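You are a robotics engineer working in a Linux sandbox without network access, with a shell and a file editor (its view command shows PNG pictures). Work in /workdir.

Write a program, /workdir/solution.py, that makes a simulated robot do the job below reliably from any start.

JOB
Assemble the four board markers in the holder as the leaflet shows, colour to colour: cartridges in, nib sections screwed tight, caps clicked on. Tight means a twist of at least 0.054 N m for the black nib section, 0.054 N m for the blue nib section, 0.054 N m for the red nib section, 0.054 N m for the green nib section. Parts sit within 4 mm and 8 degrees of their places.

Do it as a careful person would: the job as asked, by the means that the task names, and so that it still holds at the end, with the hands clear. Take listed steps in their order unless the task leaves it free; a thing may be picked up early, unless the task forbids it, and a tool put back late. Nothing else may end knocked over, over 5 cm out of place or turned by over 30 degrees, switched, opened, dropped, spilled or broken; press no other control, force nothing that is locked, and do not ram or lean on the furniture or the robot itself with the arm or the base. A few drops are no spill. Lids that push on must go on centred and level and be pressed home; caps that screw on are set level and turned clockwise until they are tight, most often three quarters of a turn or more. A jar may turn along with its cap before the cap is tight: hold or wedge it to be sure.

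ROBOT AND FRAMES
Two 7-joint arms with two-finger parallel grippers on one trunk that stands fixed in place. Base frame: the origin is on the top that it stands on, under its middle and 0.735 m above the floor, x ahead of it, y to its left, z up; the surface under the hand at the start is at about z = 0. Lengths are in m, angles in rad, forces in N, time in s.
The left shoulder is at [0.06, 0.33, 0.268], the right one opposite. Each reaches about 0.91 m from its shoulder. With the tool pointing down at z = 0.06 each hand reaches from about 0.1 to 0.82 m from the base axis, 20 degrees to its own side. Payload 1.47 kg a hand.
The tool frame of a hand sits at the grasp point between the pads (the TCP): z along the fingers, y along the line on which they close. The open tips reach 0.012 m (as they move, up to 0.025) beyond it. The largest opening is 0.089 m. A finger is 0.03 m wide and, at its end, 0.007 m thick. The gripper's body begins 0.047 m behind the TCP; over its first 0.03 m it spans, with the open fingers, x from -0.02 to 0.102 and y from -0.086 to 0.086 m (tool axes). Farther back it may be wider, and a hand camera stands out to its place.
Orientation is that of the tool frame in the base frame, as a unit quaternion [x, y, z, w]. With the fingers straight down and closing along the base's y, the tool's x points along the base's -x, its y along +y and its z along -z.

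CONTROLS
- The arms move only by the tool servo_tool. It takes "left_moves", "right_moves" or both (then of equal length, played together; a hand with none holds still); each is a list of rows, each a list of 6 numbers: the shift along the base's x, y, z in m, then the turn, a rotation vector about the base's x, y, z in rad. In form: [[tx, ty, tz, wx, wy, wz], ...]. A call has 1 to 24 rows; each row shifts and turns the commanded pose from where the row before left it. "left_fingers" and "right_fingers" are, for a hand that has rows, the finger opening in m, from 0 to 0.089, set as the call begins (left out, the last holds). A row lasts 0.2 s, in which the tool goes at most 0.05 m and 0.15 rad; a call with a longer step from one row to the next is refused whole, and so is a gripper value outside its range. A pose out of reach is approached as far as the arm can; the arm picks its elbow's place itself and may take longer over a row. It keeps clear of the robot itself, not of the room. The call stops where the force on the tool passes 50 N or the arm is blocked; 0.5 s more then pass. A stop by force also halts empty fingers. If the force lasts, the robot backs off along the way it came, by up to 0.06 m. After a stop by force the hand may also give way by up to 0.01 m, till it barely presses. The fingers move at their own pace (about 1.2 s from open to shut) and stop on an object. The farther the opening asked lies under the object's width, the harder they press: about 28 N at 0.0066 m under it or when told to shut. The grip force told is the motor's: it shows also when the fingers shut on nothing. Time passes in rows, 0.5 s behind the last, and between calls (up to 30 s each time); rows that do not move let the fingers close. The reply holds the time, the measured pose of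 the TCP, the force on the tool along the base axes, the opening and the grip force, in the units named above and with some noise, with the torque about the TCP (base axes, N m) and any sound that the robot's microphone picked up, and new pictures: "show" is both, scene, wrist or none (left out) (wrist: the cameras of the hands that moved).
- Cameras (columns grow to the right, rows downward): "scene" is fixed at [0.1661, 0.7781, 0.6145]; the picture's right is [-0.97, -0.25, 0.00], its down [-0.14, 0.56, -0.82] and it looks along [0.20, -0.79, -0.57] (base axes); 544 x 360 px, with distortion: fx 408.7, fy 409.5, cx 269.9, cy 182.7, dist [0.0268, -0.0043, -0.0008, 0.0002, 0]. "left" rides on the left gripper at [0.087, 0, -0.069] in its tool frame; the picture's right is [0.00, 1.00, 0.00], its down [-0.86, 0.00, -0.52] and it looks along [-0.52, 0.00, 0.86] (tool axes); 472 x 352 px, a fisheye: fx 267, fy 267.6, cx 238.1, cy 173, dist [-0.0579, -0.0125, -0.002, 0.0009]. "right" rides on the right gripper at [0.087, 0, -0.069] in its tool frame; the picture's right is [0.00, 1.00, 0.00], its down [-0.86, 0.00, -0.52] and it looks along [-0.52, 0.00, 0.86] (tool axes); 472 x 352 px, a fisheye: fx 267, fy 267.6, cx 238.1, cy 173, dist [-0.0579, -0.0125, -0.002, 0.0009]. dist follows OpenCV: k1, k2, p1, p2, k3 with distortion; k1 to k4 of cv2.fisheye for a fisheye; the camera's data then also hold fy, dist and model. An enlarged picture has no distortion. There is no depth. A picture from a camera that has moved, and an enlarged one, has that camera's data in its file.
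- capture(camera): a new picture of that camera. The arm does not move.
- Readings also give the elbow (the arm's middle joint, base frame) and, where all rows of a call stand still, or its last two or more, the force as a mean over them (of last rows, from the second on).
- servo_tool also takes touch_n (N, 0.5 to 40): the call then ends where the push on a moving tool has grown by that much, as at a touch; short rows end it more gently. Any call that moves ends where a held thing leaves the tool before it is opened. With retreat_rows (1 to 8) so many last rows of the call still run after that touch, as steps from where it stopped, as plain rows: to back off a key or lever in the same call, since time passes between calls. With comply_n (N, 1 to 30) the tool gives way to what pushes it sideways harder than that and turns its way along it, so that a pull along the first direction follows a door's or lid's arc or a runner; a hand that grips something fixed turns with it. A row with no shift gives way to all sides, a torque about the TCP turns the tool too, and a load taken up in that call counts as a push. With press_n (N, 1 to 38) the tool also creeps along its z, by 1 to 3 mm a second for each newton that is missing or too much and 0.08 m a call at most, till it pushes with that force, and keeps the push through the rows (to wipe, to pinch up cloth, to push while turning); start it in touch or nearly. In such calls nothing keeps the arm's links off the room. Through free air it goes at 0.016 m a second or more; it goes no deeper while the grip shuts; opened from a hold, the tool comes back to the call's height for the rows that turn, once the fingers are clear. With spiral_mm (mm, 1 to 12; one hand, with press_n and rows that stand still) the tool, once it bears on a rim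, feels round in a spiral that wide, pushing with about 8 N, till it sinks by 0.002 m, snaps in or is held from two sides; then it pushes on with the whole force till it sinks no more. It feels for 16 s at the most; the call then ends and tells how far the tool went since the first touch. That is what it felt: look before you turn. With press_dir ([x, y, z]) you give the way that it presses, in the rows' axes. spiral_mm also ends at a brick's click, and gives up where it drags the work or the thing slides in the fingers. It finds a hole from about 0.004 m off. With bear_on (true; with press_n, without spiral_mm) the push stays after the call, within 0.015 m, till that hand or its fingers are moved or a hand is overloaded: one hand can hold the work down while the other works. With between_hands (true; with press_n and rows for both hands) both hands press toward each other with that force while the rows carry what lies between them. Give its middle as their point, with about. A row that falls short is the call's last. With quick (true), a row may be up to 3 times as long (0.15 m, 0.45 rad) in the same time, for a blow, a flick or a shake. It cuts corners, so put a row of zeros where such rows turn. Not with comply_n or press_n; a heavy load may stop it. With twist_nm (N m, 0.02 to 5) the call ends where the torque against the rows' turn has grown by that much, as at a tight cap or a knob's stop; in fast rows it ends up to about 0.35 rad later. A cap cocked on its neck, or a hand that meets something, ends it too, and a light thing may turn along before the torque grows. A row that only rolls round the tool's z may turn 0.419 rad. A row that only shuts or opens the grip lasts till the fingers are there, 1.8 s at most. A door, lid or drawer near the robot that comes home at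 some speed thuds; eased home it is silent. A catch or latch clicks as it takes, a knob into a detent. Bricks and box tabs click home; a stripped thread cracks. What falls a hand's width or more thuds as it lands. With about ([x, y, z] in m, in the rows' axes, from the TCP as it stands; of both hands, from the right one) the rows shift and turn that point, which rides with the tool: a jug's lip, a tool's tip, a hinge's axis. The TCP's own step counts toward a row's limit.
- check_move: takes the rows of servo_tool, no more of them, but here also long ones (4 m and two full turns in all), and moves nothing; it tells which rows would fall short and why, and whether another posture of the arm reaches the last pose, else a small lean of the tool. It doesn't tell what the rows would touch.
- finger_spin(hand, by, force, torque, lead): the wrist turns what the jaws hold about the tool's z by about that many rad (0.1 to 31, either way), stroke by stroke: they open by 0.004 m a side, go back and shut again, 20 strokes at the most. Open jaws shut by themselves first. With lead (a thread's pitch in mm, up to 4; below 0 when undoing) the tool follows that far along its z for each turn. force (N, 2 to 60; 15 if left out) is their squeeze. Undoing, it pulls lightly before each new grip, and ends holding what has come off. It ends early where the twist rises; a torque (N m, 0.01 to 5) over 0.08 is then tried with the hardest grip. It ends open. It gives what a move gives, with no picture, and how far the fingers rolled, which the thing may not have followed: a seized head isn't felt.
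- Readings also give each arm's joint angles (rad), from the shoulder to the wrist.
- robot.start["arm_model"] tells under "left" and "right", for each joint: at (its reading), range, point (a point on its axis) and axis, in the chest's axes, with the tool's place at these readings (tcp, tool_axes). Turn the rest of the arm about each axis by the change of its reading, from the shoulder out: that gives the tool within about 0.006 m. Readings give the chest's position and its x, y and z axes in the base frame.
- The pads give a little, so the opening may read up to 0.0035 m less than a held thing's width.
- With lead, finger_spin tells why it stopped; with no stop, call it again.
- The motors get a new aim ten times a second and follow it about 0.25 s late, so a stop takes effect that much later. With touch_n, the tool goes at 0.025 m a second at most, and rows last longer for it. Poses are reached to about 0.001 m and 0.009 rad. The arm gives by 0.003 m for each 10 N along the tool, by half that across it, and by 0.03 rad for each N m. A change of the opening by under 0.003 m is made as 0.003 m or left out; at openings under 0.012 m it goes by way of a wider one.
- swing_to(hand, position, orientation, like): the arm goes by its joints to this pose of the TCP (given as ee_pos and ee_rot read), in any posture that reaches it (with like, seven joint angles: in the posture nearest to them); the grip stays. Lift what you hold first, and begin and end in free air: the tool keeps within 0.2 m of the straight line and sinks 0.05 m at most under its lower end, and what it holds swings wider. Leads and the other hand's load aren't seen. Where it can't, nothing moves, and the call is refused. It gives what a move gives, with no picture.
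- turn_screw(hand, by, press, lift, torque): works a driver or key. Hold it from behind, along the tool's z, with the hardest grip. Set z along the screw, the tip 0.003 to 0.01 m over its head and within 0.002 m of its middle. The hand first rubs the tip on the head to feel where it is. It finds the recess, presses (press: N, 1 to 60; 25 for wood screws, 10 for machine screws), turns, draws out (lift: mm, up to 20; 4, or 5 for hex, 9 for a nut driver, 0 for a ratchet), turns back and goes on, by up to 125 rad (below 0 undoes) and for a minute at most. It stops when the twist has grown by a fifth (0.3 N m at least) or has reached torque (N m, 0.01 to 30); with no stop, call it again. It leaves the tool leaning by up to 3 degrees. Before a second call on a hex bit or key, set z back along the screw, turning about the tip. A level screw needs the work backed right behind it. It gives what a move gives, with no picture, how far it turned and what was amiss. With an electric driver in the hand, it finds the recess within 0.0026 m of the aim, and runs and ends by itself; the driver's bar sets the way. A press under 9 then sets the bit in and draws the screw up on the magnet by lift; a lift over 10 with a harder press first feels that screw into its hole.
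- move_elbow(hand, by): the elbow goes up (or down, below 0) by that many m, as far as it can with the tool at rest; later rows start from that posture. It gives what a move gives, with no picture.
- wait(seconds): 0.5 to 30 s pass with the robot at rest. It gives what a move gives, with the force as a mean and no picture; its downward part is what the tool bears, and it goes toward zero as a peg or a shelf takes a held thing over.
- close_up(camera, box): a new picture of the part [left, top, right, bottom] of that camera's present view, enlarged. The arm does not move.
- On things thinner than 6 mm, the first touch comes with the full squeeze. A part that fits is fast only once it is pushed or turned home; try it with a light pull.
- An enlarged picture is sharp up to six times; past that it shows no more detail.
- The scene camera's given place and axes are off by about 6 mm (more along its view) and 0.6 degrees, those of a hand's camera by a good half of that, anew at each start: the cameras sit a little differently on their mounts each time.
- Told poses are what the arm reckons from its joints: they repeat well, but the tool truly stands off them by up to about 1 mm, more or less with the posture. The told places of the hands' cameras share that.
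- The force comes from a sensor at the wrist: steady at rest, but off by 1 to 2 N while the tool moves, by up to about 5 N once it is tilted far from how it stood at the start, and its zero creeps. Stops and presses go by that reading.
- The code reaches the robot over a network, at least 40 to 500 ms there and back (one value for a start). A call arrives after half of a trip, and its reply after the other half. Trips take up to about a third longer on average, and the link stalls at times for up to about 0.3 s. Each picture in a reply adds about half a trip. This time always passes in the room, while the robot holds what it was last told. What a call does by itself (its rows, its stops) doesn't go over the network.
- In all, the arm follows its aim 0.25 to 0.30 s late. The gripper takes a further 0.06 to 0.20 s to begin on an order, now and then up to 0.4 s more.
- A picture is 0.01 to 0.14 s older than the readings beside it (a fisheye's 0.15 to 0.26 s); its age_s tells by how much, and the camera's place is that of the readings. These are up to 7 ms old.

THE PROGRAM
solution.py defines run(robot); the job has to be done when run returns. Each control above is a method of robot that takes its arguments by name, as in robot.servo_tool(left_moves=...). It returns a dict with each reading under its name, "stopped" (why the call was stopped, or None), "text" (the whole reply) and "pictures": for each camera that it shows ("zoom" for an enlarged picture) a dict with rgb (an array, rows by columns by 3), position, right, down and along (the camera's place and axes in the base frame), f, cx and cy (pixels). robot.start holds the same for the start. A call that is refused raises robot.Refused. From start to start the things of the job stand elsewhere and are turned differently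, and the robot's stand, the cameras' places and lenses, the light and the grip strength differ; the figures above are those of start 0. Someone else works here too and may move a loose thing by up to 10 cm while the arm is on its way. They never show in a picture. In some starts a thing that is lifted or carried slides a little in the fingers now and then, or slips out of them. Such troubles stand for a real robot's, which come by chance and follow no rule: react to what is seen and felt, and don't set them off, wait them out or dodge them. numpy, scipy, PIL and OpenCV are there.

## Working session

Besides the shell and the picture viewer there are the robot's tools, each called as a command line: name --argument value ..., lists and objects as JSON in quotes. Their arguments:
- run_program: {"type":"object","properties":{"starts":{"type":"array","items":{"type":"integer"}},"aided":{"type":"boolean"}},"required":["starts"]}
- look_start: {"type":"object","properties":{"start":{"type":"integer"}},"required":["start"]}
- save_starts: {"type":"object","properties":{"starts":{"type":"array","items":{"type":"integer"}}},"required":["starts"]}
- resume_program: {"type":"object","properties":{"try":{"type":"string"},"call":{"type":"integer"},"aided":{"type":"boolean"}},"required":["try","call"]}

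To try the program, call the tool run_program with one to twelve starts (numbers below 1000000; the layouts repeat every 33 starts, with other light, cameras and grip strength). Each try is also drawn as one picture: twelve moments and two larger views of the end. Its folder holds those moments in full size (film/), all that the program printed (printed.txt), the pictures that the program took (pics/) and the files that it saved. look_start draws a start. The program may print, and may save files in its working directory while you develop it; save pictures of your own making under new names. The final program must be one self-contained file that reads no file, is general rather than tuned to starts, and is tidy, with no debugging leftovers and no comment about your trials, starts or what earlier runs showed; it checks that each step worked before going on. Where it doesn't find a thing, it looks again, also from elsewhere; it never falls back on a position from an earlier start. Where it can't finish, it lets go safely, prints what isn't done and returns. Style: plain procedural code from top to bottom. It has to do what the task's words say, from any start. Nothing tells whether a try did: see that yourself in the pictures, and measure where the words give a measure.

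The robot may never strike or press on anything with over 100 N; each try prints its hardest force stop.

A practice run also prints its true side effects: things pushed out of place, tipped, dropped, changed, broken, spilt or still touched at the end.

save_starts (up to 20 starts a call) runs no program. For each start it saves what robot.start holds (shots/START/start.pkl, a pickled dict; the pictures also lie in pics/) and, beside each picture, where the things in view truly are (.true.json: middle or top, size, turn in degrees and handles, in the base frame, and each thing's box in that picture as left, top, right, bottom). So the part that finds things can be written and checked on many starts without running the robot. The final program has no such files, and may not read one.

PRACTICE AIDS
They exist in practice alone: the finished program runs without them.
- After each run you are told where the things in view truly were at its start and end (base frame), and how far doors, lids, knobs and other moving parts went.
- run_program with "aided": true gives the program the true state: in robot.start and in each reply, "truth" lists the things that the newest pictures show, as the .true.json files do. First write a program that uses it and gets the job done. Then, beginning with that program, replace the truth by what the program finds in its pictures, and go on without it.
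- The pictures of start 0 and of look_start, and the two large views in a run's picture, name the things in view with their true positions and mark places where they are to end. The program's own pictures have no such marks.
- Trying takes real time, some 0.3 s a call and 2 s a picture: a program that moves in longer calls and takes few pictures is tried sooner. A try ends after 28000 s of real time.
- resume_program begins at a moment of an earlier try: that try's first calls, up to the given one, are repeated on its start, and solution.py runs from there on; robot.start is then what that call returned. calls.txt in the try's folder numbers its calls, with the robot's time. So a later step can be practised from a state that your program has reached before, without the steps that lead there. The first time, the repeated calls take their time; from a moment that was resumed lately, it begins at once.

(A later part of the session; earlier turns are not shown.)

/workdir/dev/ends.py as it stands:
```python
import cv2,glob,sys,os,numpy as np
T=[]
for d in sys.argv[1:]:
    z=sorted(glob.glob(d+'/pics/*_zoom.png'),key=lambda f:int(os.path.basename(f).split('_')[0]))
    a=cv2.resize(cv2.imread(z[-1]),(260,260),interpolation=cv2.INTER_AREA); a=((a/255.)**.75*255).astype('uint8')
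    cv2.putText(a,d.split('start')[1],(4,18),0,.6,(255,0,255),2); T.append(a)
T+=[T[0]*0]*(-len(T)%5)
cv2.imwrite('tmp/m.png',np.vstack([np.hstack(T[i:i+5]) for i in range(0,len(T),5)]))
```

View /workdir/tmp/m.png

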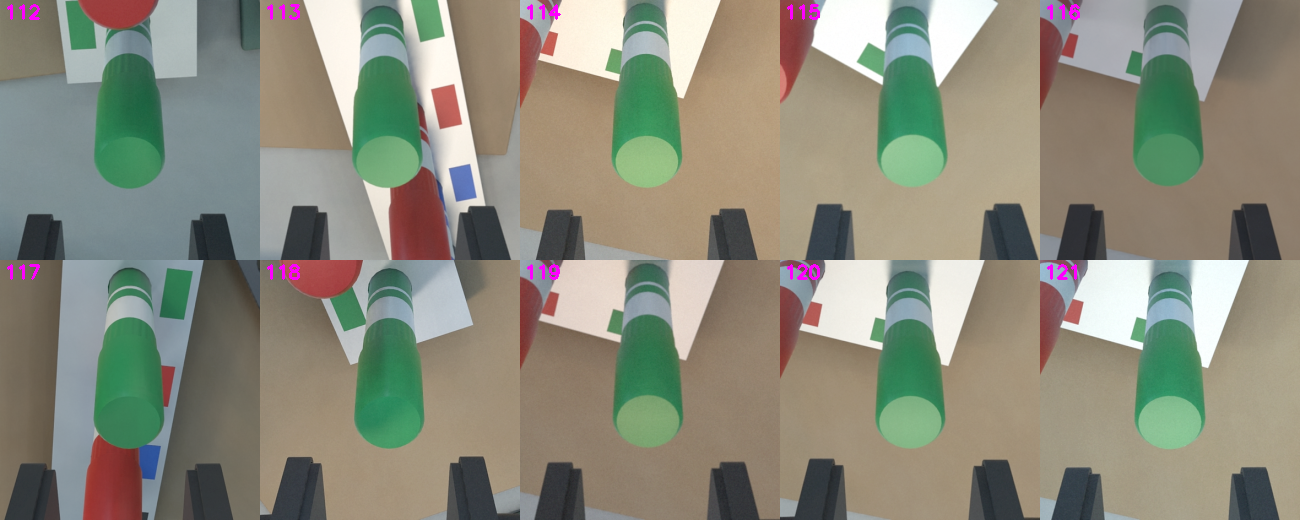

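run_program --starts '[122,123,124,125,126,127,128,129,130,131]'

```text
start 122: the program ran to its end; ended at 2744 s after 1562 calls; force stops 0; side effects: none; picture: runs/053_start122/film.png
truly, at the start (base frame, m): marker holder middle [0.334, 0.134, 0.024], turned -58.0 degrees; black barrel middle [0.456, 0.218, 0.055], turned -90.0 degrees; black ink cartridge middle [0.455, 0.018, 0.06], turned -90.0 degrees; blue barrel middle [0.457, 0.318, 0.055], turned -90.0 degrees; blue ink cartridge middle [0.454, -0.082, 0.06], turned -90.0 degrees; red barrel middle [0.456, 0.168, 0.055], turned -90.0 degrees; red ink cartridge middle [0.455, 0.068, 0.06], turned -90.0 degrees; green barrel middle [0.457, 0.268, 0.055], turned -90.0 degrees; green ink cartridge middle [0.454, -0.032, 0.06], turned -90.0 degrees; black nib section middle [0.11, 0.135, 0.009], turned -156.0 degrees; black marker cap middle [0.408, -0.109, 0.019], turned 138.0 degrees; blue nib section middle [0.549, 0.318, 0.009], turned -90.0 degrees; blue marker cap middle [0.402, 0.296, 0.019], turned -143.0 degrees; red nib section middle [0.142, 0.081, 0.009], turned 143.0 degrees; red marker cap middle [0.347, -0.096, 0.019], turned -133.0 degrees; green nib section middle [0.254, 0.265, 0.017], turned -131.0 degrees
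truly, at the end (base frame, m): marker holder middle [0.334, 0.133, 0.024], turned -58.0 degrees; black barrel middle [0.295, 0.197, 0.061], turned 107.0 degrees; black ink cartridge middle [0.295, 0.197, 0.07], turned -43.0 degrees; blue barrel middle [0.321, 0.154, 0.061], turned 71.0 degrees; blue ink cartridge middle [0.321, 0.154, 0.07], turned 65.0 degrees; red barrel middle [0.348, 0.112, 0.061], turned 41.0 degrees; red ink cartridge middle [0.348, 0.112, 0.07], turned 80.0 degrees; green barrel middle [0.374, 0.069, 0.061], turned 166.0 degrees; green ink cartridge middle [0.374, 0.069, 0.07], turned 88.0 degrees; black nib section middle [0.295, 0.197, 0.122], turned -17.0 degrees; black marker cap middle [0.295, 0.197, 0.136], turned 84.0 degrees; blue nib section middle [0.321, 0.154, 0.122], turned -42.0 degrees; blue marker cap middle [0.321, 0.154, 0.136], turned 15.0 degrees; red nib section middle [0.348, 0.112, 0.122], turned -70.0 degrees; red marker cap middle [0.348, 0.112, 0.136], turned -150.0 degrees; green nib section middle [0.374, 0.069, 0.122], turned 47.0 degrees
All four markers are assembled.

start 123: the program ran to its end; ended at 2807 s after 1555 calls; force stops 0; side effects: none; picture: runs/053_start123/film.png
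truly, at the start (base frame, m): marker holder middle [0.343, 0.037, 0.024], turned -156.0 degrees; black barrel middle [0.487, 0.215, 0.055], turned -90.0 degrees; black ink cartridge middle [0.487, 0.015, 0.06], turned -90.0 degrees; blue barrel middle [0.487, 0.315, 0.055], turned -90.0 degrees; blue ink cartridge middle [0.487, -0.085, 0.06], turned -90.0 degrees; red barrel middle [0.487, 0.165, 0.055], turned -90.0 degrees; red ink cartridge middle [0.487, 0.065, 0.06], turned -90.0 degrees; green barrel middle [0.487, 0.265, 0.055], turned -90.0 degrees; green ink cartridge middle [0.487, -0.035, 0.06], turned -90.0 degrees; black nib section middle [0.439, 0.16, 0.017], turned -63.0 degrees; black marker cap middle [0.422, 0.216, 0.019], turned 173.0 degrees; blue nib section middle [0.174, 0.189, 0.009], turned -154.0 degrees; blue marker cap middle [0.443, 0.262, 0.019], turned -105.0 degrees; red nib section middle [0.14, 0.068, 0.009], turned 124.0 degrees; red marker cap middle [0.309, 0.224, 0.019], turned -75.0 degrees; green nib section middle [0.447, 0.339, 0.017], turned 99.0 degrees
truly, at the end (base frame, m): marker holder middle [0.344, 0.036, 0.024], turned -156.0 degrees; black barrel middle [0.414, 0.066, 0.061], turned 39.0 degrees; black ink cartridge middle [0.413, 0.066, 0.07], turned -40.0 degrees; blue barrel middle [0.367, 0.046, 0.061], turned -36.0 degrees; blue ink cartridge middle [0.367, 0.046, 0.07], turned 54.0 degrees; red barrel middle [0.322, 0.026, 0.061], turned 131.0 degrees; red ink cartridge middle [0.321, 0.026, 0.07], turned 41.0 degrees; green barrel middle [0.276, 0.006, 0.061], turned 12.0 degrees; green ink cartridge middle [0.276, 0.005, 0.07], turned 71.0 degrees; black nib section middle [0.414, 0.066, 0.122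], turned -141.0 degrees; black marker cap middle [0.414, 0.066, 0.136], turned 97.0 degrees; blue nib section middle [0.367, 0.046, 0.122], turned -47.0 degrees; blue marker cap middle [0.367, 0.046, 0.136], turned 90.0 degrees; red nib section middle [0.322, 0.026, 0.122], turned -3.0 degrees; red marker cap middle [0.322, 0.026, 0.136], turned -52.0 degrees; green nib section middle [0.276, 0.006, 0.122], turned 25.0 degrees
All four markers are assembled.

start 124: the program ran to its end; ended at 2662 s after 1454 calls; force stops 0; side effects: none; picture: runs/053_start124/film.png
truly, at the start (base frame, m): marker holder middle [0.396, 0.301, 0.024], turned 103.0 degrees; black barrel middle [0.487, 0.515, 0.055], turned -90.0 degrees; black ink cartridge middle [0.487, 0.315, 0.06], turned -90.0 degrees; blue barrel middle [0.487, 0.615, 0.055], turned -90.0 degrees; blue ink cartridge middle [0.487, 0.215, 0.06], turned -90.0 degrees; red barrel middle [0.487, 0.465, 0.055], turned -90.0 degrees; red ink cartridge middle [0.487, 0.365, 0.06], turned -90.0 degrees; green barrel middle [0.487, 0.565, 0.055], turned -90.0 degrees; green ink cartridge middle [0.487, 0.265, 0.06], turned -90.0 degrees; black nib section middle [0.15, 0.526, 0.009], turned 87.0 degrees; black marker cap middle [0.28, 0.401, 0.019], turned -91.0 degrees; blue nib section middle [0.506, 0.422, 0.017], turned -110.0 degrees; blue marker cap middle [0.216, 0.501, 0.019], turned -114.0 degrees; red nib section middle [0.255, 0.502, 0.017], turned 149.0 degrees; red marker cap middle [0.316, 0.52, 0.019], turned 10.0 degrees; green nib section middle [0.161, 0.675, 0.009], turned 67.0 degrees
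truly, at the end (base frame, m): marker holder middle [0.398, 0.301, 0.024], turned 103.0 degrees; black barrel middle [0.414, 0.227, 0.061], turned -101.0 degrees; black ink cartridge middle [0.414, 0.227, 0.07], turned -82.0 degrees; blue barrel middle [0.403, 0.276, 0.061], turned 52.0 degrees; blue ink cartridge middle [0.403, 0.276, 0.07], turned 113.0 degrees; red barrel middle [0.392, 0.325, 0.061], turned 73.0 degrees; green barrel middle [0.382, 0.374, 0.061], turned -105.0 degrees; green ink cartridge middle [0.381, 0.374, 0.07], turned -60.0 degrees; black nib section middle [0.414, 0.227, 0.122], turned -24.0 degrees; black marker cap middle [0.414, 0.227, 0.136], turned -144.0 degrees; blue nib section middle [0.403, 0.276, 0.122], turned 163.0 degrees; blue marker cap middle [0.403, 0.276, 0.136], turned 17.0 degrees; red nib section middle [0.392, 0.325, 0.122], turned -122.0 degrees; red marker cap middle [0.392, 0.325, 0.136], turned 16.0 degrees; green nib section middle [0.382, 0.374, 0.122], turned 89.0 degrees; green marker cap middle [0.382, 0.374, 0.136], turned 60.0 degrees
All four markers are assembled.

start 125: the program ran to its end; ended at 2748 s after 1675 calls; force stops 0; side effects: none; picture: runs/053_start125/film.png
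truly, at the start (base frame, m): marker holder middle [0.353, -0.037, 0.024], turned -95.0 degrees; black barrel middle [0.487, 0.215, 0.055], turned -90.0 degrees; black ink cartridge middle [0.487, 0.015, 0.06], turned -90.0 degrees; blue barrel middle [0.487, 0.315, 0.055], turned -90.0 degrees; blue ink cartridge middle [0.487, -0.085, 0.06], turned -90.0 degrees; red barrel middle [0.487, 0.165, 0.055], turned -90.0 degrees; red ink cartridge middle [0.487, 0.065, 0.06], turned -90.0 degrees; green barrel middle [0.487, 0.265, 0.055], turned -90.0 degrees; green ink cartridge middle [0.487, -0.035, 0.06], turned -90.0 degrees; black nib section middle [0.457, 0.393, 0.009], turned 96.0 degrees; black marker cap middle [0.252, 0.212, 0.019], turned -17.0 degrees; blue nib section middle [0.289, 0.199, 0.017], turned 167.0 degrees; blue marker cap middle [0.204, 0.117, 0.019], turned -131.0 degrees; red nib section middle [0.508, 0.396, 0.009], turned 83.0 degrees; red marker cap middle [0.165, -0.083, 0.011], turned 7.0 degrees; green nib section middle [0.188, 0.182, 0.013], turned 154.0 degrees
truly, at the end (base frame, m): marker holder middle [0.353, -0.038, 0.024], turned -95.0 degrees; black barrel middle [0.359, 0.037, 0.061], turned 60.0 degrees; black ink cartridge middle [0.36, 0.037, 0.07], turned 60.0 degrees; blue barrel middle [0.355, -0.013, 0.061], turned 7.0 degrees; blue ink cartridge middle [0.356, -0.013, 0.07], turned 97.0 degrees; red barrel middle [0.351, -0.063, 0.061], turned 101.0 degrees; red ink cartridge middle [0.351, -0.064, 0.07], turned 42.0 degrees; green barrel middle [0.347, -0.112, 0.061], turned 25.0 degrees; green ink cartridge middle [0.347, -0.112, 0.07], turned 72.0 degrees; black nib section middle [0.359, 0.037, 0.122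], turned -28.0 degrees; black marker cap middle [0.359, 0.037, 0.136], turned 14.0 degrees; blue nib section middle [0.355, -0.013, 0.122], turned 8.0 degrees; blue marker cap middle [0.355, -0.013, 0.136], turned -178.0 degrees; red nib section middle [0.351, -0.063, 0.122], turned 85.0 degrees; red marker cap middle [0.351, -0.063, 0.136], turned -179.0 degrees; green nib section middle [0.347, -0.112, 0.122], turned -3.0 degrees
All four markers are assembled.

start 126: the program ran to its end; ended at 2425 s after 1546 calls; force stops 0; side effects: none; picture: runs/053_start126/film.png
truly, at the start (base frame, m): marker holder middle [0.348, 0.247, 0.024], turned -76.0 degrees; black barrel middle [0.487, 0.265, 0.055], turned -90.0 degrees; black ink cartridge middle [0.487, 0.065, 0.06], turned -90.0 degrees; blue barrel middle [0.487, 0.365, 0.055], turned -90.0 degrees; blue ink cartridge middle [0.487, -0.035, 0.06], turned -90.0 degrees; red barrel middle [0.487, 0.215, 0.055], turned -90.0 degrees; red ink cartridge middle [0.487, 0.115, 0.06], turned -90.0 degrees; green barrel middle [0.487, 0.315, 0.055], turned -90.0 degrees; green ink cartridge middle [0.487, 0.015, 0.06], turned -90.0 degrees; black nib section middle [0.303, 0.098, 0.017], turned -141.0 degrees; black marker cap middle [0.456, 0.163, 0.019], turned 26.0 degrees; blue nib section middle [0.147, 0.127, 0.009], turned -46.0 degrees; blue marker cap middle [0.302, -0.075, 0.019], turned 119.0 degrees; red nib section middle [0.233, 0.174, 0.017], turned 105.0 degrees; red marker cap middle [0.166, 0.391, 0.011], turned 173.0 degrees; green nib section middle [0.216, 0.218, 0.017], turned 65.0 degrees
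truly, at the end (base frame, m): marker holder middle [0.35, 0.246, 0.024], turned -76.0 degrees; black barrel middle [0.332, 0.319, 0.061], turned 11.0 degrees; black ink cartridge middle [0.331, 0.319, 0.07], turned 102.0 degrees; blue barrel middle [0.344, 0.271, 0.061], turned 18.0 degrees; blue ink cartridge middle [0.344, 0.271, 0.07], turned 129.0 degrees; red barrel middle [0.356, 0.222, 0.061], turned 36.0 degrees; red ink cartridge middle [0.356, 0.222, 0.07], turned 82.0 degrees; green barrel middle [0.368, 0.173, 0.061], turned 64.0 degrees; green ink cartridge middle [0.369, 0.173, 0.07], turned 33.0 degrees; black nib section middle [0.332, 0.319, 0.122], turned -137.0 degrees; black marker cap middle [0.332, 0.319, 0.136], turned 62.0 degrees; blue nib section middle [0.344, 0.271, 0.122], turned 151.0 degrees; blue marker cap middle [0.344, 0.271, 0.136], turned 48.0 degrees; red nib section middle [0.356, 0.222, 0.122], turned 1.0 degrees; red marker cap middle [0.356, 0.222, 0.136], turned -16.0 degrees; green nib section middle [0.368, 0.173, 0.122], turned 19.0 degrees
All four markers are assembled.

start 127: the program ran to its end; ended at 2171 s after 1375 calls; force stops 0; side effects: none; picture: runs/053_start127/film.png
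truly, at the start (base frame, m): marker holder middle [0.334, 0.256, 0.024], turned -94.0 degrees; black barrel middle [0.487, 0.215, 0.055], turned -90.0 degrees; black ink cartridge middle [0.487, 0.015, 0.06], turned -90.0 degrees; blue barrel middle [0.487, 0.315, 0.055], turned -90.0 degrees; blue ink cartridge middle [0.487, -0.085, 0.06], turned -90.0 degrees; red barrel middle [0.487, 0.165, 0.055], turned -90.0 degrees; red ink cartridge middle [0.487, 0.065, 0.06], turned -90.0 degrees; green barrel middle [0.487, 0.265, 0.055], turned -90.0 degrees; green ink cartridge middle [0.487, -0.035, 0.06], turned -90.0 degrees; black nib section middle [0.269, 0.362, 0.017], turned 60.0 degrees; black marker cap middle [0.215, 0.044, 0.019], turned 153.0 degrees; blue nib section middle [0.493, 0.105, 0.017], turned -74.0 degrees; blue marker cap middle [0.431, -0.125, 0.019], turned -156.0 degrees; red nib section middle [0.273, 0.079, 0.017], turned -132.0 degrees; red marker cap middle [0.447, 0.258, 0.019], turned 85.0 degrees; green nib section middle [0.136, 0.221, 0.009], turned -158.0 degrees
truly, at the end (base frame, m): marker holder middle [0.336, 0.256, 0.024], turned -95.0 degrees; black barrel middle [0.342, 0.33, 0.061], turned -166.0 degrees; black ink cartridge middle [0.341, 0.33, 0.07], turned 134.0 degrees; blue barrel middle [0.338, 0.28, 0.061], turned -20.0 degrees; blue ink cartridge middle [0.337, 0.28, 0.07], turned 120.0 degrees; red barrel middle [0.334, 0.231, 0.061], turned 56.0 degrees; red ink cartridge middle [0.334, 0.231, 0.07], turned 86.0 degrees; green barrel middle [0.33, 0.181, 0.061], turned 82.0 degrees; green ink cartridge middle [0.329, 0.181, 0.07], turned 144.0 degrees; black nib section middle [0.342, 0.33, 0.122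], turned -137.0 degrees; black marker cap middle [0.342, 0.33, 0.136], turned 44.0 degrees; blue nib section middle [0.338, 0.28, 0.122], turned 160.0 degrees; blue marker cap middle [0.338, 0.28, 0.136], turned -21.0 degrees; red nib section middle [0.334, 0.231, 0.122], turned 147.0 degrees; red marker cap middle [0.334, 0.231, 0.136], turned -2.0 degrees; green nib section middle [0.33, 0.181, 0.122], turned -164.0 degrees
All four markers are assembled.

start 128: the program ran to its end; ended at 2368 s after 1460 calls; force stops 0; side effects: none; picture: runs/053_start128/film.png
truly, at the start (base frame, m): marker holder middle [0.367, 0.03, 0.024], turned -73.0 degrees; black barrel middle [0.487, 0.215, 0.055], turned -90.0 degrees; black ink cartridge middle [0.487, 0.015, 0.06], turned -90.0 degrees; blue barrel middle [0.487, 0.315, 0.055], turned -90.0 degrees; blue ink cartridge middle [0.487, -0.085, 0.06], turned -90.0 degrees; red barrel middle [0.487, 0.165, 0.055], turned -90.0 degrees; red ink cartridge middle [0.487, 0.065, 0.06], turned -90.0 degrees; green barrel middle [0.487, 0.265, 0.055], turned -90.0 degrees; green ink cartridge middle [0.487, -0.035, 0.06], turned -90.0 degrees; black nib section middle [0.275, -0.142, 0.017], turned -176.0 degrees; black marker cap middle [0.176, -0.105, 0.011], turned 125.0 degrees; blue nib section middle [0.421, 0.226, 0.017], turned 45.0 degrees; blue marker cap middle [0.165, 0.172, 0.011], turned -32.0 degrees; red nib section middle [0.095, 0.163, 0.009], turned 58.0 degrees; red marker cap middle [0.42, 0.185, 0.019], turned -27.0 degrees; green nib section middle [0.32, 0.272, 0.017], turned -135.0 degrees
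truly, at the end (base frame, m): marker holder middle [0.368, 0.029, 0.024], turned -73.0 degrees; black barrel middle [0.347, 0.1, 0.061], turned -53.0 degrees; black ink cartridge middle [0.347, 0.1, 0.07], turned -24.0 degrees; blue barrel middle [0.361, 0.052, 0.061], turned -81.0 degrees; blue ink cartridge middle [0.361, 0.053, 0.07], turned -48.0 degrees; red barrel middle [0.375, 0.005, 0.061], turned 69.0 degrees; red ink cartridge middle [0.375, 0.005, 0.07], turned 39.0 degrees; green barrel middle [0.389, -0.043, 0.061], turned 85.0 degrees; green ink cartridge middle [0.389, -0.044, 0.07], turned 84.0 degrees; black nib section middle [0.347, 0.1, 0.122], turned -83.0 degrees; black marker cap middle [0.347, 0.1, 0.136], turned 67.0 degrees; blue nib section middle [0.361, 0.052, 0.122], turned 53.0 degrees; blue marker cap middle [0.361, 0.052, 0.136], turned -150.0 degrees; red nib section middle [0.375, 0.005, 0.122], turned -18.0 degrees; red marker cap middle [0.375, 0.005, 0.136], turned -141.0 degrees; green nib section middle [0.389, -0.043, 0.122], turned 25.0 degrees
All four markers are assembled.

start 129: the program ran to its end; ended at 2275 s after 1518 calls; force stops 0; side effects: none; picture: runs/053_start129/film.png
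truly, at the start (base frame, m): marker holder middle [0.263, 0.399, 0.024], turned 72.0 degrees; black barrel middle [0.487, 0.515, 0.055], turned -90.0 degrees; black ink cartridge middle [0.487, 0.315, 0.06], turned -90.0 degrees; blue barrel middle [0.487, 0.615, 0.055], turned -90.0 degrees; blue ink cartridge middle [0.487, 0.215, 0.06], turned -90.0 degrees; red barrel middle [0.487, 0.465, 0.055], turned -90.0 degrees; red ink cartridge middle [0.487, 0.365, 0.06], turned -90.0 degrees; green barrel middle [0.487, 0.565, 0.055], turned -90.0 degrees; green ink cartridge middle [0.487, 0.265, 0.06], turned -90.0 degrees; black nib section middle [0.158, 0.473, 0.009], turned -87.0 degrees; black marker cap middle [0.365, 0.367, 0.019], turned 131.0 degrees; blue nib section middle [0.299, 0.581, 0.017], turned 56.0 degrees; blue marker cap middle [0.218, 0.604, 0.019], turned 158.0 degrees; red nib section middle [0.145, 0.635, 0.009], turned -130.0 degrees; red marker cap middle [0.435, 0.303, 0.019], turned -123.0 degrees; green nib section middle [0.413, 0.518, 0.017], turned 63.0 degrees
truly, at the end (base frame, m): marker holder middle [0.264, 0.399, 0.024], turned 72.0 degrees; black barrel middle [0.241, 0.329, 0.061], turned -37.0 degrees; black ink cartridge middle [0.241, 0.329, 0.07], turned 156.0 degrees; blue barrel middle [0.257, 0.376, 0.061], turned -67.0 degrees; blue ink cartridge middle [0.257, 0.376, 0.07], turned 54.0 degrees; red barrel middle [0.272, 0.423, 0.061], turned 59.0 degrees; red ink cartridge middle [0.272, 0.424, 0.07], turned 144.0 degrees; green barrel middle [0.288, 0.471, 0.061], turned -14.0 degrees; green ink cartridge middle [0.288, 0.47, 0.07], turned 76.0 degrees; black nib section middle [0.241, 0.329, 0.122],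 turned -23.0 degrees; black marker cap middle [0.241, 0.329, 0.136], turned -17.0 degrees; blue nib section middle [0.257, 0.376, 0.122], turned 159.0 degrees; blue marker cap middle [0.257, 0.376, 0.136], turned -28.0 degrees; red nib section middle [0.272, 0.423, 0.122], turned 132.0 degrees; red marker cap middle [0.272, 0.423, 0.136], turned -44.0 degrees; green nib section middle [0.288, 0.471, 0.122], turned 165.0 degrees
All four markers are assembled.

start 130: the program ran to its end; ended at 2565 s after 1517 calls; force stops 0; side effects: none; picture: runs/053_start130/film.png
truly, at the start (base frame, m): marker holder middle [0.261, -0.024, 0.024], turned -13.0 degrees; black barrel middle [0.467, 0.215, 0.055], turned -89.0 degrees; black ink cartridge middle [0.469, 0.015, 0.06], turned -89.0 degrees; blue barrel middle [0.466, 0.315, 0.055], turned -89.0 degrees; blue ink cartridge middle [0.471, -0.084, 0.06], turned -89.0 degrees; red barrel middle [0.467, 0.165, 0.055], turned -89.0 degrees; red ink cartridge middle [0.469, 0.065, 0.06], turned -89.0 degrees; green barrel middle [0.466, 0.265, 0.055], turned -89.0 degrees; green ink cartridge middle [0.47, -0.034, 0.06], turned -89.0 degrees; black nib section middle [0.315, -0.127, 0.017], turned -180.0 degrees; black marker cap middle [0.488, -0.136, 0.019], turned -70.0 degrees; blue nib section middle [0.274, 0.252, 0.017], turned 79.0 degrees; blue marker cap middle [0.21, 0.151, 0.019], turned -117.0 degrees; red nib section middle [0.26, 0.117, 0.017], turned 130.0 degrees; red marker cap middle [0.325, 0.308, 0.019], turned 156.0 degrees; green nib section middle [0.381, 0.34, 0.017], turned -173.0 degrees
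truly, at the end (base frame, m): marker holder middle [0.262, -0.025, 0.024], turned -13.0 degrees; black barrel middle [0.189, -0.009, 0.061], turned 59.0 degrees; black ink cartridge middle [0.189, -0.009, 0.07], turned 30.0 degrees; blue barrel middle [0.238, -0.02, 0.061], turned 22.0 degrees; blue ink cartridge middle [0.237, -0.02, 0.07], turned 83.0 degrees; red barrel middle [0.287, -0.031, 0.061], turned 2.0 degrees; red ink cartridge middle [0.287, -0.031, 0.07], turned 75.0 degrees; green barrel middle [0.335, -0.042, 0.061], turned -122.0 degrees; green ink cartridge middle [0.335, -0.042, 0.07], turned -58.0 degrees; black nib section middle [0.189, -0.009, 0.122], turned 163.0 degrees; black marker cap middle [0.189, -0.009, 0.136], turned 51.0 degrees; blue nib section middle [0.238, -0.02, 0.122], turned -158.0 degrees; blue marker cap middle [0.238, -0.02, 0.136], turned 48.0 degrees; red nib section middle [0.287, -0.031, 0.122], turned -164.0 degrees; red marker cap middle [0.287, -0.031, 0.136], turned 2.0 degrees; green nib section middle [0.335, -0.042, 0.122], turned 94.0 degrees
All four markers are assembled.

start 131: the program ran to its end; ended at 2710 s after 1495 calls; force stops 0; side effects: none; picture: runs/053_start131/film.png
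truly, at the start (base frame, m): marker holder middle [0.324, 0.102, 0.024], turned 82.0 degrees; black barrel middle [0.447, 0.224, 0.055], turned -89.0 degrees; black ink cartridge middle [0.45, 0.024, 0.06], turned -89.0 degrees; blue barrel middle [0.445, 0.324, 0.055], turned -89.0 degrees; blue ink cartridge middle [0.452, -0.076, 0.06], turned -89.0 degrees; red barrel middle [0.448, 0.174, 0.055], turned -89.0 degrees; red ink cartridge middle [0.449, 0.074, 0.06], turned -89.0 degrees; green barrel middle [0.446, 0.274, 0.055], turned -89.0 degrees; green ink cartridge middle [0.451, -0.026, 0.06], turned -89.0 degrees; black nib section middle [0.19, 0.374, 0.017], turned 142.0 degrees; black marker cap middle [0.397, -0.092, 0.019], turned -32.0 degrees; blue nib section middle [0.338, 0.247, 0.017], turned 107.0 degrees; blue marker cap middle [0.34, -0.13, 0.019], turned 168.0 degrees; red nib section middle [0.212, 0.32, 0.017], turned 100.0 degrees; red marker cap middle [0.139, -0.097, 0.011], turned 172.0 degrees; green nib section middle [0.28, 0.309, 0.017], turned -92.0 degrees
truly, at the end (base frame, m): marker holder middle [0.325, 0.101, 0.024], turned 82.0 degrees; black barrel middle [0.315, 0.027, 0.061], turned 98.0 degrees; black ink cartridge middle [0.315, 0.027, 0.07], turned 68.0 degrees; blue barrel middle [0.322, 0.076, 0.061], turned 49.0 degrees; blue ink cartridge middle [0.322, 0.077, 0.07], turned 43.0 degrees; red barrel middle [0.329, 0.126, 0.061], turned 65.0 degrees; red ink cartridge middle [0.329, 0.126, 0.07], turned 77.0 degrees; green barrel middle [0.336, 0.175, 0.061], turned 53.0 degrees; green ink cartridge middle [0.336, 0.175, 0.07], turned 81.0 degrees; black nib section middle [0.315, 0.027, 0.122], turned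 35.0 degrees; black marker cap middle [0.315, 0.027, 0.136], turned -120.0 degrees; blue nib section middle [0.322, 0.076, 0.122], turned -178.0 degrees; blue marker cap middle [0.322, 0.076, 0.136], turned 16.0 degrees; red nib section middle [0.329, 0.126, 0.122], turned 168.0 degrees; red marker cap middle [0.329, 0.126, 0.136], turned -94.0 degrees; green nib section middle [0.336, 0.175, 0.122], turned -164.0 degrees
All four markers are assembled.
```

```bash
cd /workdir; python3 dev/ends.py runs/053_start*; cp tmp/m.png tmp/m53.png
```

```text
(no output)
```

View /workdir/tmp/m53.png

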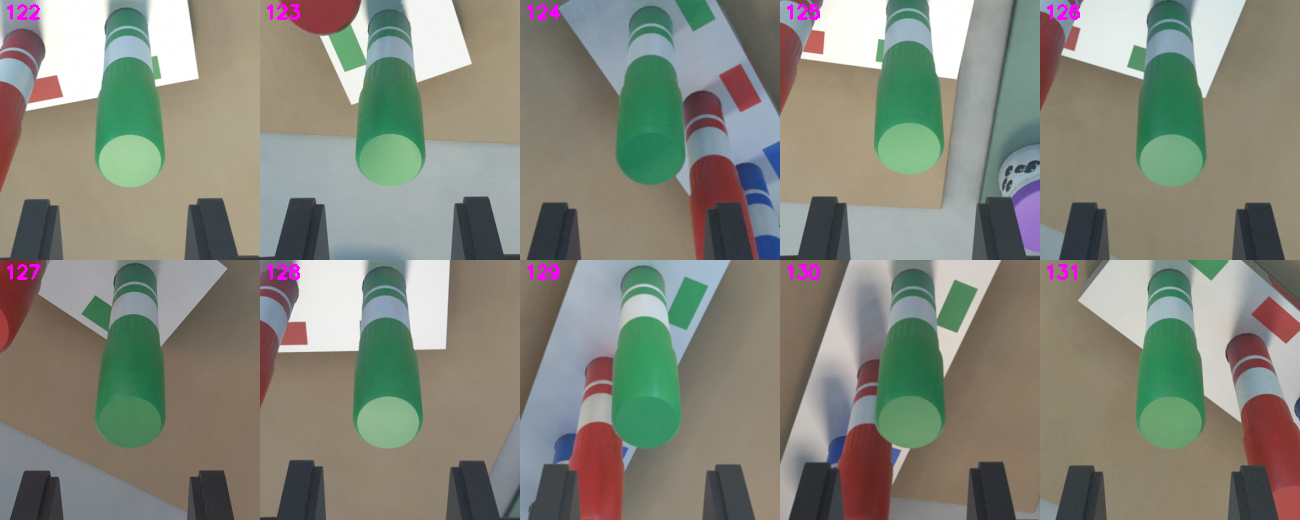

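run_program --starts '[132,133,134,135,136,137,138]'

```text
start 132: the program ran to its end; ended at 2602 s after 1504 calls; force stops 0; side effects: none; picture: runs/054_start132/film.png
truly, at the start (base frame, m): marker holder middle [0.345, -0.037, 0.024], turned -171.0 degrees; black barrel middle [0.487, 0.215, 0.055], turned -90.0 degrees; black ink cartridge middle [0.487, 0.015, 0.06], turned -90.0 degrees; blue barrel middle [0.487, 0.315, 0.055], turned -90.0 degrees; blue ink cartridge middle [0.487, -0.085, 0.06], turned -90.0 degrees; red barrel middle [0.487, 0.165, 0.055], turned -90.0 degrees; red ink cartridge middle [0.487, 0.065, 0.06], turned -90.0 degrees; green barrel middle [0.487, 0.265, 0.055], turned -90.0 degrees; green ink cartridge middle [0.487, -0.035, 0.06], turned -90.0 degrees; black nib section middle [0.23, 0.109, 0.017], turned -118.0 degrees; black marker cap middle [0.422, -0.141, 0.019], turned -150.0 degrees; blue nib section middle [0.429, 0.143, 0.017], turned -126.0 degrees; blue marker cap middle [0.328, 0.322, 0.019], turned -140.0 degrees; red nib section middle [0.178, 0.093, 0.009], turned 35.0 degrees; red marker cap middle [0.289, 0.123, 0.019], turned -175.0 degrees; green nib section middle [0.274, 0.338, 0.017], turned 179.0 degrees
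truly, at the end (base frame, m): marker holder middle [0.346, -0.038, 0.024], turned -171.0 degrees; black barrel middle [0.42, -0.027, 0.061], turned 106.0 degrees; black ink cartridge middle [0.42, -0.028, 0.07], turned 137.0 degrees; blue barrel middle [0.371, -0.035, 0.061], turned 38.0 degrees; blue ink cartridge middle [0.371, -0.035, 0.07], turned 97.0 degrees; red barrel middle [0.322, -0.042, 0.061], turned 33.0 degrees; red ink cartridge middle [0.321, -0.043, 0.07], turned 33.0 degrees; green barrel middle [0.272, -0.05, 0.061], turned 64.0 degrees; green ink cartridge middle [0.272, -0.05, 0.07], turned 83.0 degrees; black nib section middle [0.42, -0.027, 0.122], turned 166.0 degrees; black marker cap middle [0.42, -0.027, 0.136], turned -61.0 degrees; blue nib section middle [0.371, -0.035, 0.122], turned -115.0 degrees; blue marker cap middle [0.371, -0.035, 0.136], turned 81.0 degrees; red nib section middle [0.322, -0.042, 0.122], turned -85.0 degrees; red marker cap middle [0.322, -0.042, 0.136], turned 73.0 degrees; green nib section middle [0.272, -0.05, 0.122], turned -70.0 degrees
All four markers are assembled.

start 133: the program ran to its end; ended at 2564 s after 1410 calls; force stops 0; side effects: none; picture: runs/054_start133/film.png
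truly, at the start (base frame, m): marker holder middle [0.367, 0.075, 0.024], turned -90.0 degrees; black barrel middle [0.487, 0.215, 0.055], turned -90.0 degrees; black ink cartridge middle [0.487, 0.015, 0.06], turned -90.0 degrees; blue barrel middle [0.487, 0.315, 0.055], turned -90.0 degrees; blue ink cartridge middle [0.487, -0.085, 0.06], turned -90.0 degrees; red barrel middle [0.487, 0.165, 0.055], turned -90.0 degrees; red ink cartridge middle [0.487, 0.065, 0.06], turned -90.0 degrees; green barrel middle [0.487, 0.265, 0.055], turned -90.0 degrees; green ink cartridge middle [0.487, -0.035, 0.06], turned -90.0 degrees; black nib section middle [0.306, 0.247, 0.017], turned 110.0 degrees; black marker cap middle [0.309, 0.013, 0.019], turned -73.0 degrees; blue nib section middle [0.181, 0.3, 0.009], turned -170.0 degrees; blue marker cap middle [0.307, 0.316, 0.019], turned -105.0 degrees; red nib section middle [0.133, 0.166, 0.009], turned -84.0 degrees; red marker cap middle [0.318, -0.068, 0.019], turned -72.0 degrees; green nib section middle [0.349, 0.312, 0.017], turned -40.0 degrees
truly, at the end (base frame, m): marker holder middle [0.368, 0.074, 0.024], turned -90.0 degrees; black barrel middle [0.369, 0.149, 0.061], turned -75.0 degrees; black ink cartridge middle [0.369, 0.149, 0.07], turned -92.0 degrees; blue barrel middle [0.369, 0.099, 0.061], turned -79.0 degrees; blue ink cartridge middle [0.369, 0.099, 0.07], turned -17.0 degrees; red barrel middle [0.368, 0.049, 0.061], turned -87.0 degrees; red ink cartridge middle [0.369, 0.049, 0.07], turned -27.0 degrees; green barrel middle [0.368, -0.001, 0.061], turned -84.0 degrees; green ink cartridge middle [0.368, -0.001, 0.07], turned -4.0 degrees; black nib section middle [0.369, 0.149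, 0.122], turned 56.0 degrees; black marker cap middle [0.369, 0.149, 0.136], turned 50.0 degrees; blue nib section middle [0.369, 0.099, 0.122], turned 161.0 degrees; blue marker cap middle [0.369, 0.099, 0.136], turned 172.0 degrees; red nib section middle [0.368, 0.049, 0.122], turned 39.0 degrees; red marker cap middle [0.368, 0.049, 0.136], turned 0.0 degrees; green nib section middle [0.368, -0.001, 0.122], turned -115.0 degrees
All four markers are assembled.

start 134: the program ran to its end; ended at 3116 s after 1670 calls; force stops 0; side effects: none; picture: runs/054_start134/film.png
truly, at the start (base frame, m): marker holder middle [0.157, 0.059, 0.016], turned -91.0 degrees; black barrel middle [0.487, 0.215, 0.055], turned -90.0 degrees; black ink cartridge middle [0.487, 0.015, 0.06], turned -90.0 degrees; blue barrel middle [0.487, 0.315, 0.055], turned -90.0 degrees; blue ink cartridge middle [0.487, -0.085, 0.06], turned -90.0 degrees; red barrel middle [0.487, 0.165, 0.055], turned -90.0 degrees; red ink cartridge middle [0.487, 0.065, 0.06], turned -90.0 degrees; green barrel middle [0.487, 0.265, 0.055], turned -90.0 degrees; green ink cartridge middle [0.487, -0.035, 0.06], turned -90.0 degrees; black nib section middle [0.148, -0.112, 0.009], turned 9.0 degrees; black marker cap middle [0.452, -0.082, 0.019], turned 167.0 degrees; blue nib section middle [0.388, 0.091, 0.017], turned -157.0 degrees; blue marker cap middle [0.449, 0.051, 0.019], turned -85.0 degrees; red nib section middle [0.354, 0.25, 0.017], turned 40.0 degrees; red marker cap middle [0.552, -0.111, 0.015], turned 59.0 degrees; green nib section middle [0.391, 0.308, 0.017], turned 72.0 degrees
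truly, at the end (base frame, m): marker holder middle [0.157, 0.058, 0.016], turned -91.0 degrees; black barrel middle [0.159, 0.134, 0.053], turned 82.0 degrees; black ink cartridge middle [0.16, 0.133, 0.062], turned 65.0 degrees; blue barrel middle [0.158, 0.083, 0.053], turned -28.0 degrees; blue ink cartridge middle [0.157, 0.083, 0.062], turned -59.0 degrees; red barrel middle [0.157, 0.033, 0.053], turned -20.0 degrees; red ink cartridge middle [0.157, 0.033, 0.062], turned 70.0 degrees; green barrel middle [0.155, -0.017, 0.053], turned -22.0 degrees; green ink cartridge middle [0.155, -0.016, 0.062], turned 58.0 degrees; black nib section middle [0.159, 0.134, 0.114], turned 53.0 degrees; black marker cap middle [0.159, 0.134, 0.128], turned -13.0 degrees; blue nib section middle [0.158, 0.083, 0.114], turned -146.0 degrees; blue marker cap middle [0.158, 0.083, 0.128], turned 19.0 degrees; red nib section middle [0.157, 0.033, 0.114], turned 159.0 degrees; red marker cap middle [0.157, 0.033, 0.128], turned -77.0 degrees; green nib section middle [0.155, -0.017, 0.114], turned 173.0 degrees
All four markers are assembled.

start 135: the program ran to its end; ended at 2243 s after 1476 calls; force stops 0; side effects: none; picture: runs/054_start135/film.png
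truly, at the start (base frame, m): marker holder middle [0.293, -0.015, 0.024], turned -86.0 degrees; black barrel middle [0.487, 0.215, 0.055], turned -90.0 degrees; black ink cartridge middle [0.487, 0.015, 0.06], turned -90.0 degrees; blue barrel middle [0.487, 0.315, 0.055], turned -90.0 degrees; blue ink cartridge middle [0.487, -0.085, 0.06], turned -90.0 degrees; red barrel middle [0.487, 0.165, 0.055], turned -90.0 degrees; red ink cartridge middle [0.487, 0.065, 0.06], turned -90.0 degrees; green barrel middle [0.487, 0.265, 0.055], turned -90.0 degrees; green ink cartridge middle [0.487, -0.035, 0.06], turned -90.0 degrees; black nib section middle [0.323, 0.127, 0.017], turned 89.0 degrees; black marker cap middle [0.295, 0.212, 0.019], turned -144.0 degrees; blue nib section middle [0.145, 0.125, 0.009], turned -50.0 degrees; blue marker cap middle [0.444, 0.112, 0.019], turned 162.0 degrees; red nib section middle [0.159, 0.016, 0.009], turned -99.0 degrees; red marker cap middle [0.202, 0.26, 0.019], turned 142.0 degrees; green nib section middle [0.36, 0.25, 0.017], turned -18.0 degrees
truly, at the end (base frame, m): marker holder middle [0.294, -0.016, 0.024], turned -86.0 degrees; black barrel middle [0.289, 0.059, 0.061], turned 51.0 degrees; black ink cartridge middle [0.289, 0.058, 0.07], turned 81.0 degrees; blue barrel middle [0.293, 0.009, 0.061], turned 144.0 degrees; blue ink cartridge middle [0.292, 0.009, 0.07], turned 55.0 degrees; red barrel middle [0.296, -0.041, 0.061], turned 65.0 degrees; red ink cartridge middle [0.296, -0.042, 0.07], turned 95.0 degrees; green barrel middle [0.3, -0.091, 0.061], turned 17.0 degrees; green ink cartridge middle [0.3, -0.09, 0.07], turned 76.0 degrees; black nib section middle [0.289, 0.059, 0.122],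 turned -174.0 degrees; black marker cap middle [0.289, 0.059, 0.136], turned 48.0 degrees; blue nib section middle [0.293, 0.009, 0.122], turned 69.0 degrees; blue marker cap middle [0.293, 0.009, 0.136], turned 1.0 degrees; red nib section middle [0.296, -0.041, 0.122], turned -124.0 degrees; red marker cap middle [0.296, -0.041, 0.136], turned -165.0 degrees; green nib section middle [0.3, -0.091, 0.122], turned 168.0 degrees
All four markers are assembled.

start 136: the program ran to its end; ended at 2591 s after 1543 calls; force stops 0; side effects: none; picture: runs/054_start136/film.png
truly, at the start (base frame, m): marker holder middle [0.408, 0.113, 0.024], turned -86.0 degrees; black barrel middle [0.487, 0.215, 0.055], turned -90.0 degrees; black ink cartridge middle [0.487, 0.015, 0.06], turned -90.0 degrees; blue barrel middle [0.487, 0.315, 0.055], turned -90.0 degrees; blue ink cartridge middle [0.487, -0.085, 0.06], turned -90.0 degrees; red barrel middle [0.487, 0.165, 0.055], turned -90.0 degrees; red ink cartridge middle [0.487, 0.065, 0.06], turned -90.0 degrees; green barrel middle [0.487, 0.265, 0.055], turned -90.0 degrees; green ink cartridge middle [0.487, -0.035, 0.06], turned -90.0 degrees; black nib section middle [0.213, 0.2, 0.017], turned 132.0 degrees; black marker cap middle [0.348, 0.226, 0.019], turned 2.0 degrees; blue nib section middle [0.334, 0.318, 0.017], turned 30.0 degrees; blue marker cap middle [0.252, 0.019, 0.019], turned 10.0 degrees; red nib section middle [0.317, 0.099, 0.017], turned -64.0 degrees; red marker cap middle [0.157, 0.265, 0.011], turned 37.0 degrees; green nib section middle [0.231, 0.113, 0.017], turned 24.0 degrees
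truly, at the end (base frame, m): marker holder middle [0.409, 0.113, 0.024], turned -87.0 degrees; black barrel middle [0.405, 0.187, 0.061], turned 71.0 degrees; black ink cartridge middle [0.405, 0.187, 0.07], turned 41.0 degrees; blue barrel middle [0.408, 0.137, 0.061], turned 123.0 degrees; blue ink cartridge middle [0.407, 0.137, 0.07], turned 93.0 degrees; red barrel middle [0.411, 0.088, 0.061], turned -19.0 degrees; red ink cartridge middle [0.41, 0.087, 0.07], turned 56.0 degrees; green barrel middle [0.414, 0.038, 0.061], turned -75.0 degrees; green ink cartridge middle [0.413, 0.038, 0.07], turned -15.0 degrees; black nib section middle [0.405, 0.187, 0.122], turned -153.0 degrees; black marker cap middle [0.405, 0.187, 0.136], turned 46.0 degrees; blue nib section middle [0.408, 0.137, 0.122], turned 48.0 degrees; blue marker cap middle [0.408, 0.137, 0.136], turned 180.0 degrees; red nib section middle [0.411, 0.088, 0.122], turned 52.0 degrees; red marker cap middle [0.411, 0.088, 0.136], turned 29.0 degrees; green nib section middle [0.414, 0.038, 0.122], turned -107.0 degrees
All four markers are assembled.

start 137: the program ran to its end; ended at 2331 s after 1498 calls; force stops 0; side effects: none; picture: runs/054_start137/film.png
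truly, at the start (base frame, m): marker holder middle [0.332, 0.475, 0.024], turned -23.0 degrees; black barrel middle [0.487, 0.515, 0.055], turned -90.0 degrees; black ink cartridge middle [0.487, 0.315, 0.06], turned -90.0 degrees; blue barrel middle [0.487, 0.615, 0.055], turned -90.0 degrees; blue ink cartridge middle [0.487, 0.215, 0.06], turned -90.0 degrees; red barrel middle [0.487, 0.465, 0.055], turned -90.0 degrees; red ink cartridge middle [0.487, 0.365, 0.06], turned -90.0 degrees; green barrel middle [0.487, 0.565, 0.055], turned -90.0 degrees; green ink cartridge middle [0.487, 0.265, 0.06], turned -90.0 degrees; black nib section middle [0.293, 0.296, 0.017], turned -84.0 degrees; black marker cap middle [0.345, 0.325, 0.019], turned -142.0 degrees; blue nib section middle [0.072, 0.61, 0.009], turned 100.0 degrees; blue marker cap middle [0.36, 0.636, 0.019], turned -176.0 degrees; red nib section middle [0.419, 0.609, 0.017], turned 101.0 degrees; red marker cap middle [0.421, 0.211, 0.019], turned 94.0 degrees; green nib section middle [0.165, 0.465, 0.009], turned -141.0 degrees
truly, at the end (base frame, m): marker holder middle [0.333, 0.476, 0.024], turned -24.0 degrees; black barrel middle [0.265, 0.506, 0.061], turned -173.0 degrees; black ink cartridge middle [0.265, 0.506, 0.07], turned 91.0 degrees; blue barrel middle [0.31, 0.486, 0.061], turned 47.0 degrees; blue ink cartridge middle [0.311, 0.486, 0.07], turned 154.0 degrees; red barrel middle [0.356, 0.466, 0.061], turned 31.0 degrees; red ink cartridge middle [0.357, 0.465, 0.07], turned 122.0 degrees; green barrel middle [0.402, 0.445, 0.061], turned 110.0 degrees; green ink cartridge middle [0.402, 0.445, 0.07], turned 155.0 degrees; black nib section middle [0.265, 0.506, 0.122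], turned -120.0 degrees; black marker cap middle [0.265, 0.506, 0.136], turned 138.0 degrees; blue nib section middle [0.31, 0.486, 0.122], turned -160.0 degrees; blue marker cap middle [0.31, 0.486, 0.136], turned 58.0 degrees; red nib section middle [0.356, 0.466, 0.122], turned -134.0 degrees; red marker cap middle [0.356, 0.466, 0.136], turned 88.0 degrees; green nib section middle [0.402, 0.445, 0.122], turned -86.0 degrees
All four markers are assembled.

start 138: the program ran to its end; ended at 2965 s after 1676 calls; force stops 0; side effects: none; picture: runs/054_start138/film.png
truly, at the start (base frame, m): marker holder middle [0.319, 0.106, 0.024], turned 97.0 degrees; black barrel middle [0.437, 0.215, 0.055], turned -90.0 degrees; black ink cartridge middle [0.437, 0.015, 0.06], turned -90.0 degrees; blue barrel middle [0.437, 0.315, 0.055], turned -90.0 degrees; blue ink cartridge middle [0.437, -0.085, 0.06], turned -90.0 degrees; red barrel middle [0.437, 0.165, 0.055], turned -90.0 degrees; red ink cartridge middle [0.437, 0.065, 0.06], turned -90.0 degrees; green barrel middle [0.437, 0.265, 0.055], turned -90.0 degrees; green ink cartridge middle [0.437, -0.035, 0.06], turned -90.0 degrees; black nib section middle [0.243, 0.261, 0.017], turned 120.0 degrees; black marker cap middle [0.461, 0.106, 0.019], turned -26.0 degrees; blue nib section middle [0.191, 0.168, 0.017], turned -88.0 degrees; blue marker cap middle [0.134, 0.23, 0.015], turned -148.0 degrees; red nib section middle [0.093, 0.121, 0.009], turned -49.0 degrees; red marker cap middle [0.32, -0.061, 0.019], turned -41.0 degrees; green nib section middle [0.404, 0.095, 0.017], turned -42.0 degrees
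truly, at the end (base frame, m): marker holder middle [0.32, 0.105, 0.024], turned 96.0 degrees; black barrel middle [0.328, 0.03, 0.061], turned -8.0 degrees; black ink cartridge middle [0.329, 0.03, 0.07], turned -66.0 degrees; blue barrel middle [0.323, 0.08, 0.061], turned -94.0 degrees; blue ink cartridge middle [0.323, 0.079, 0.07], turned -64.0 degrees; red barrel middle [0.317, 0.13, 0.061], turned -65.0 degrees; red ink cartridge middle [0.317, 0.13, 0.07], turned -61.0 degrees; green barrel middle [0.312, 0.179, 0.061], turned 81.0 degrees; green ink cartridge middle [0.312, 0.179, 0.07], turned 52.0 degrees; black nib section middle [0.328, 0.03, 0.122], turned -85.0 degrees; black marker cap middle [0.328, 0.03, 0.136], turned -155.0 degrees; blue nib section middle [0.323, 0.08, 0.122], turned 86.0 degrees; blue marker cap middle [0.323, 0.08, 0.136], turned 17.0 degrees; red nib section middle [0.317, 0.13, 0.122], turned 74.0 degrees; red marker cap middle [0.317, 0.13, 0.136], turned 1.0 degrees; green nib section middle [0.312, 0.179, 0.122], turned -161.0 degrees
All four markers are assembled.
```

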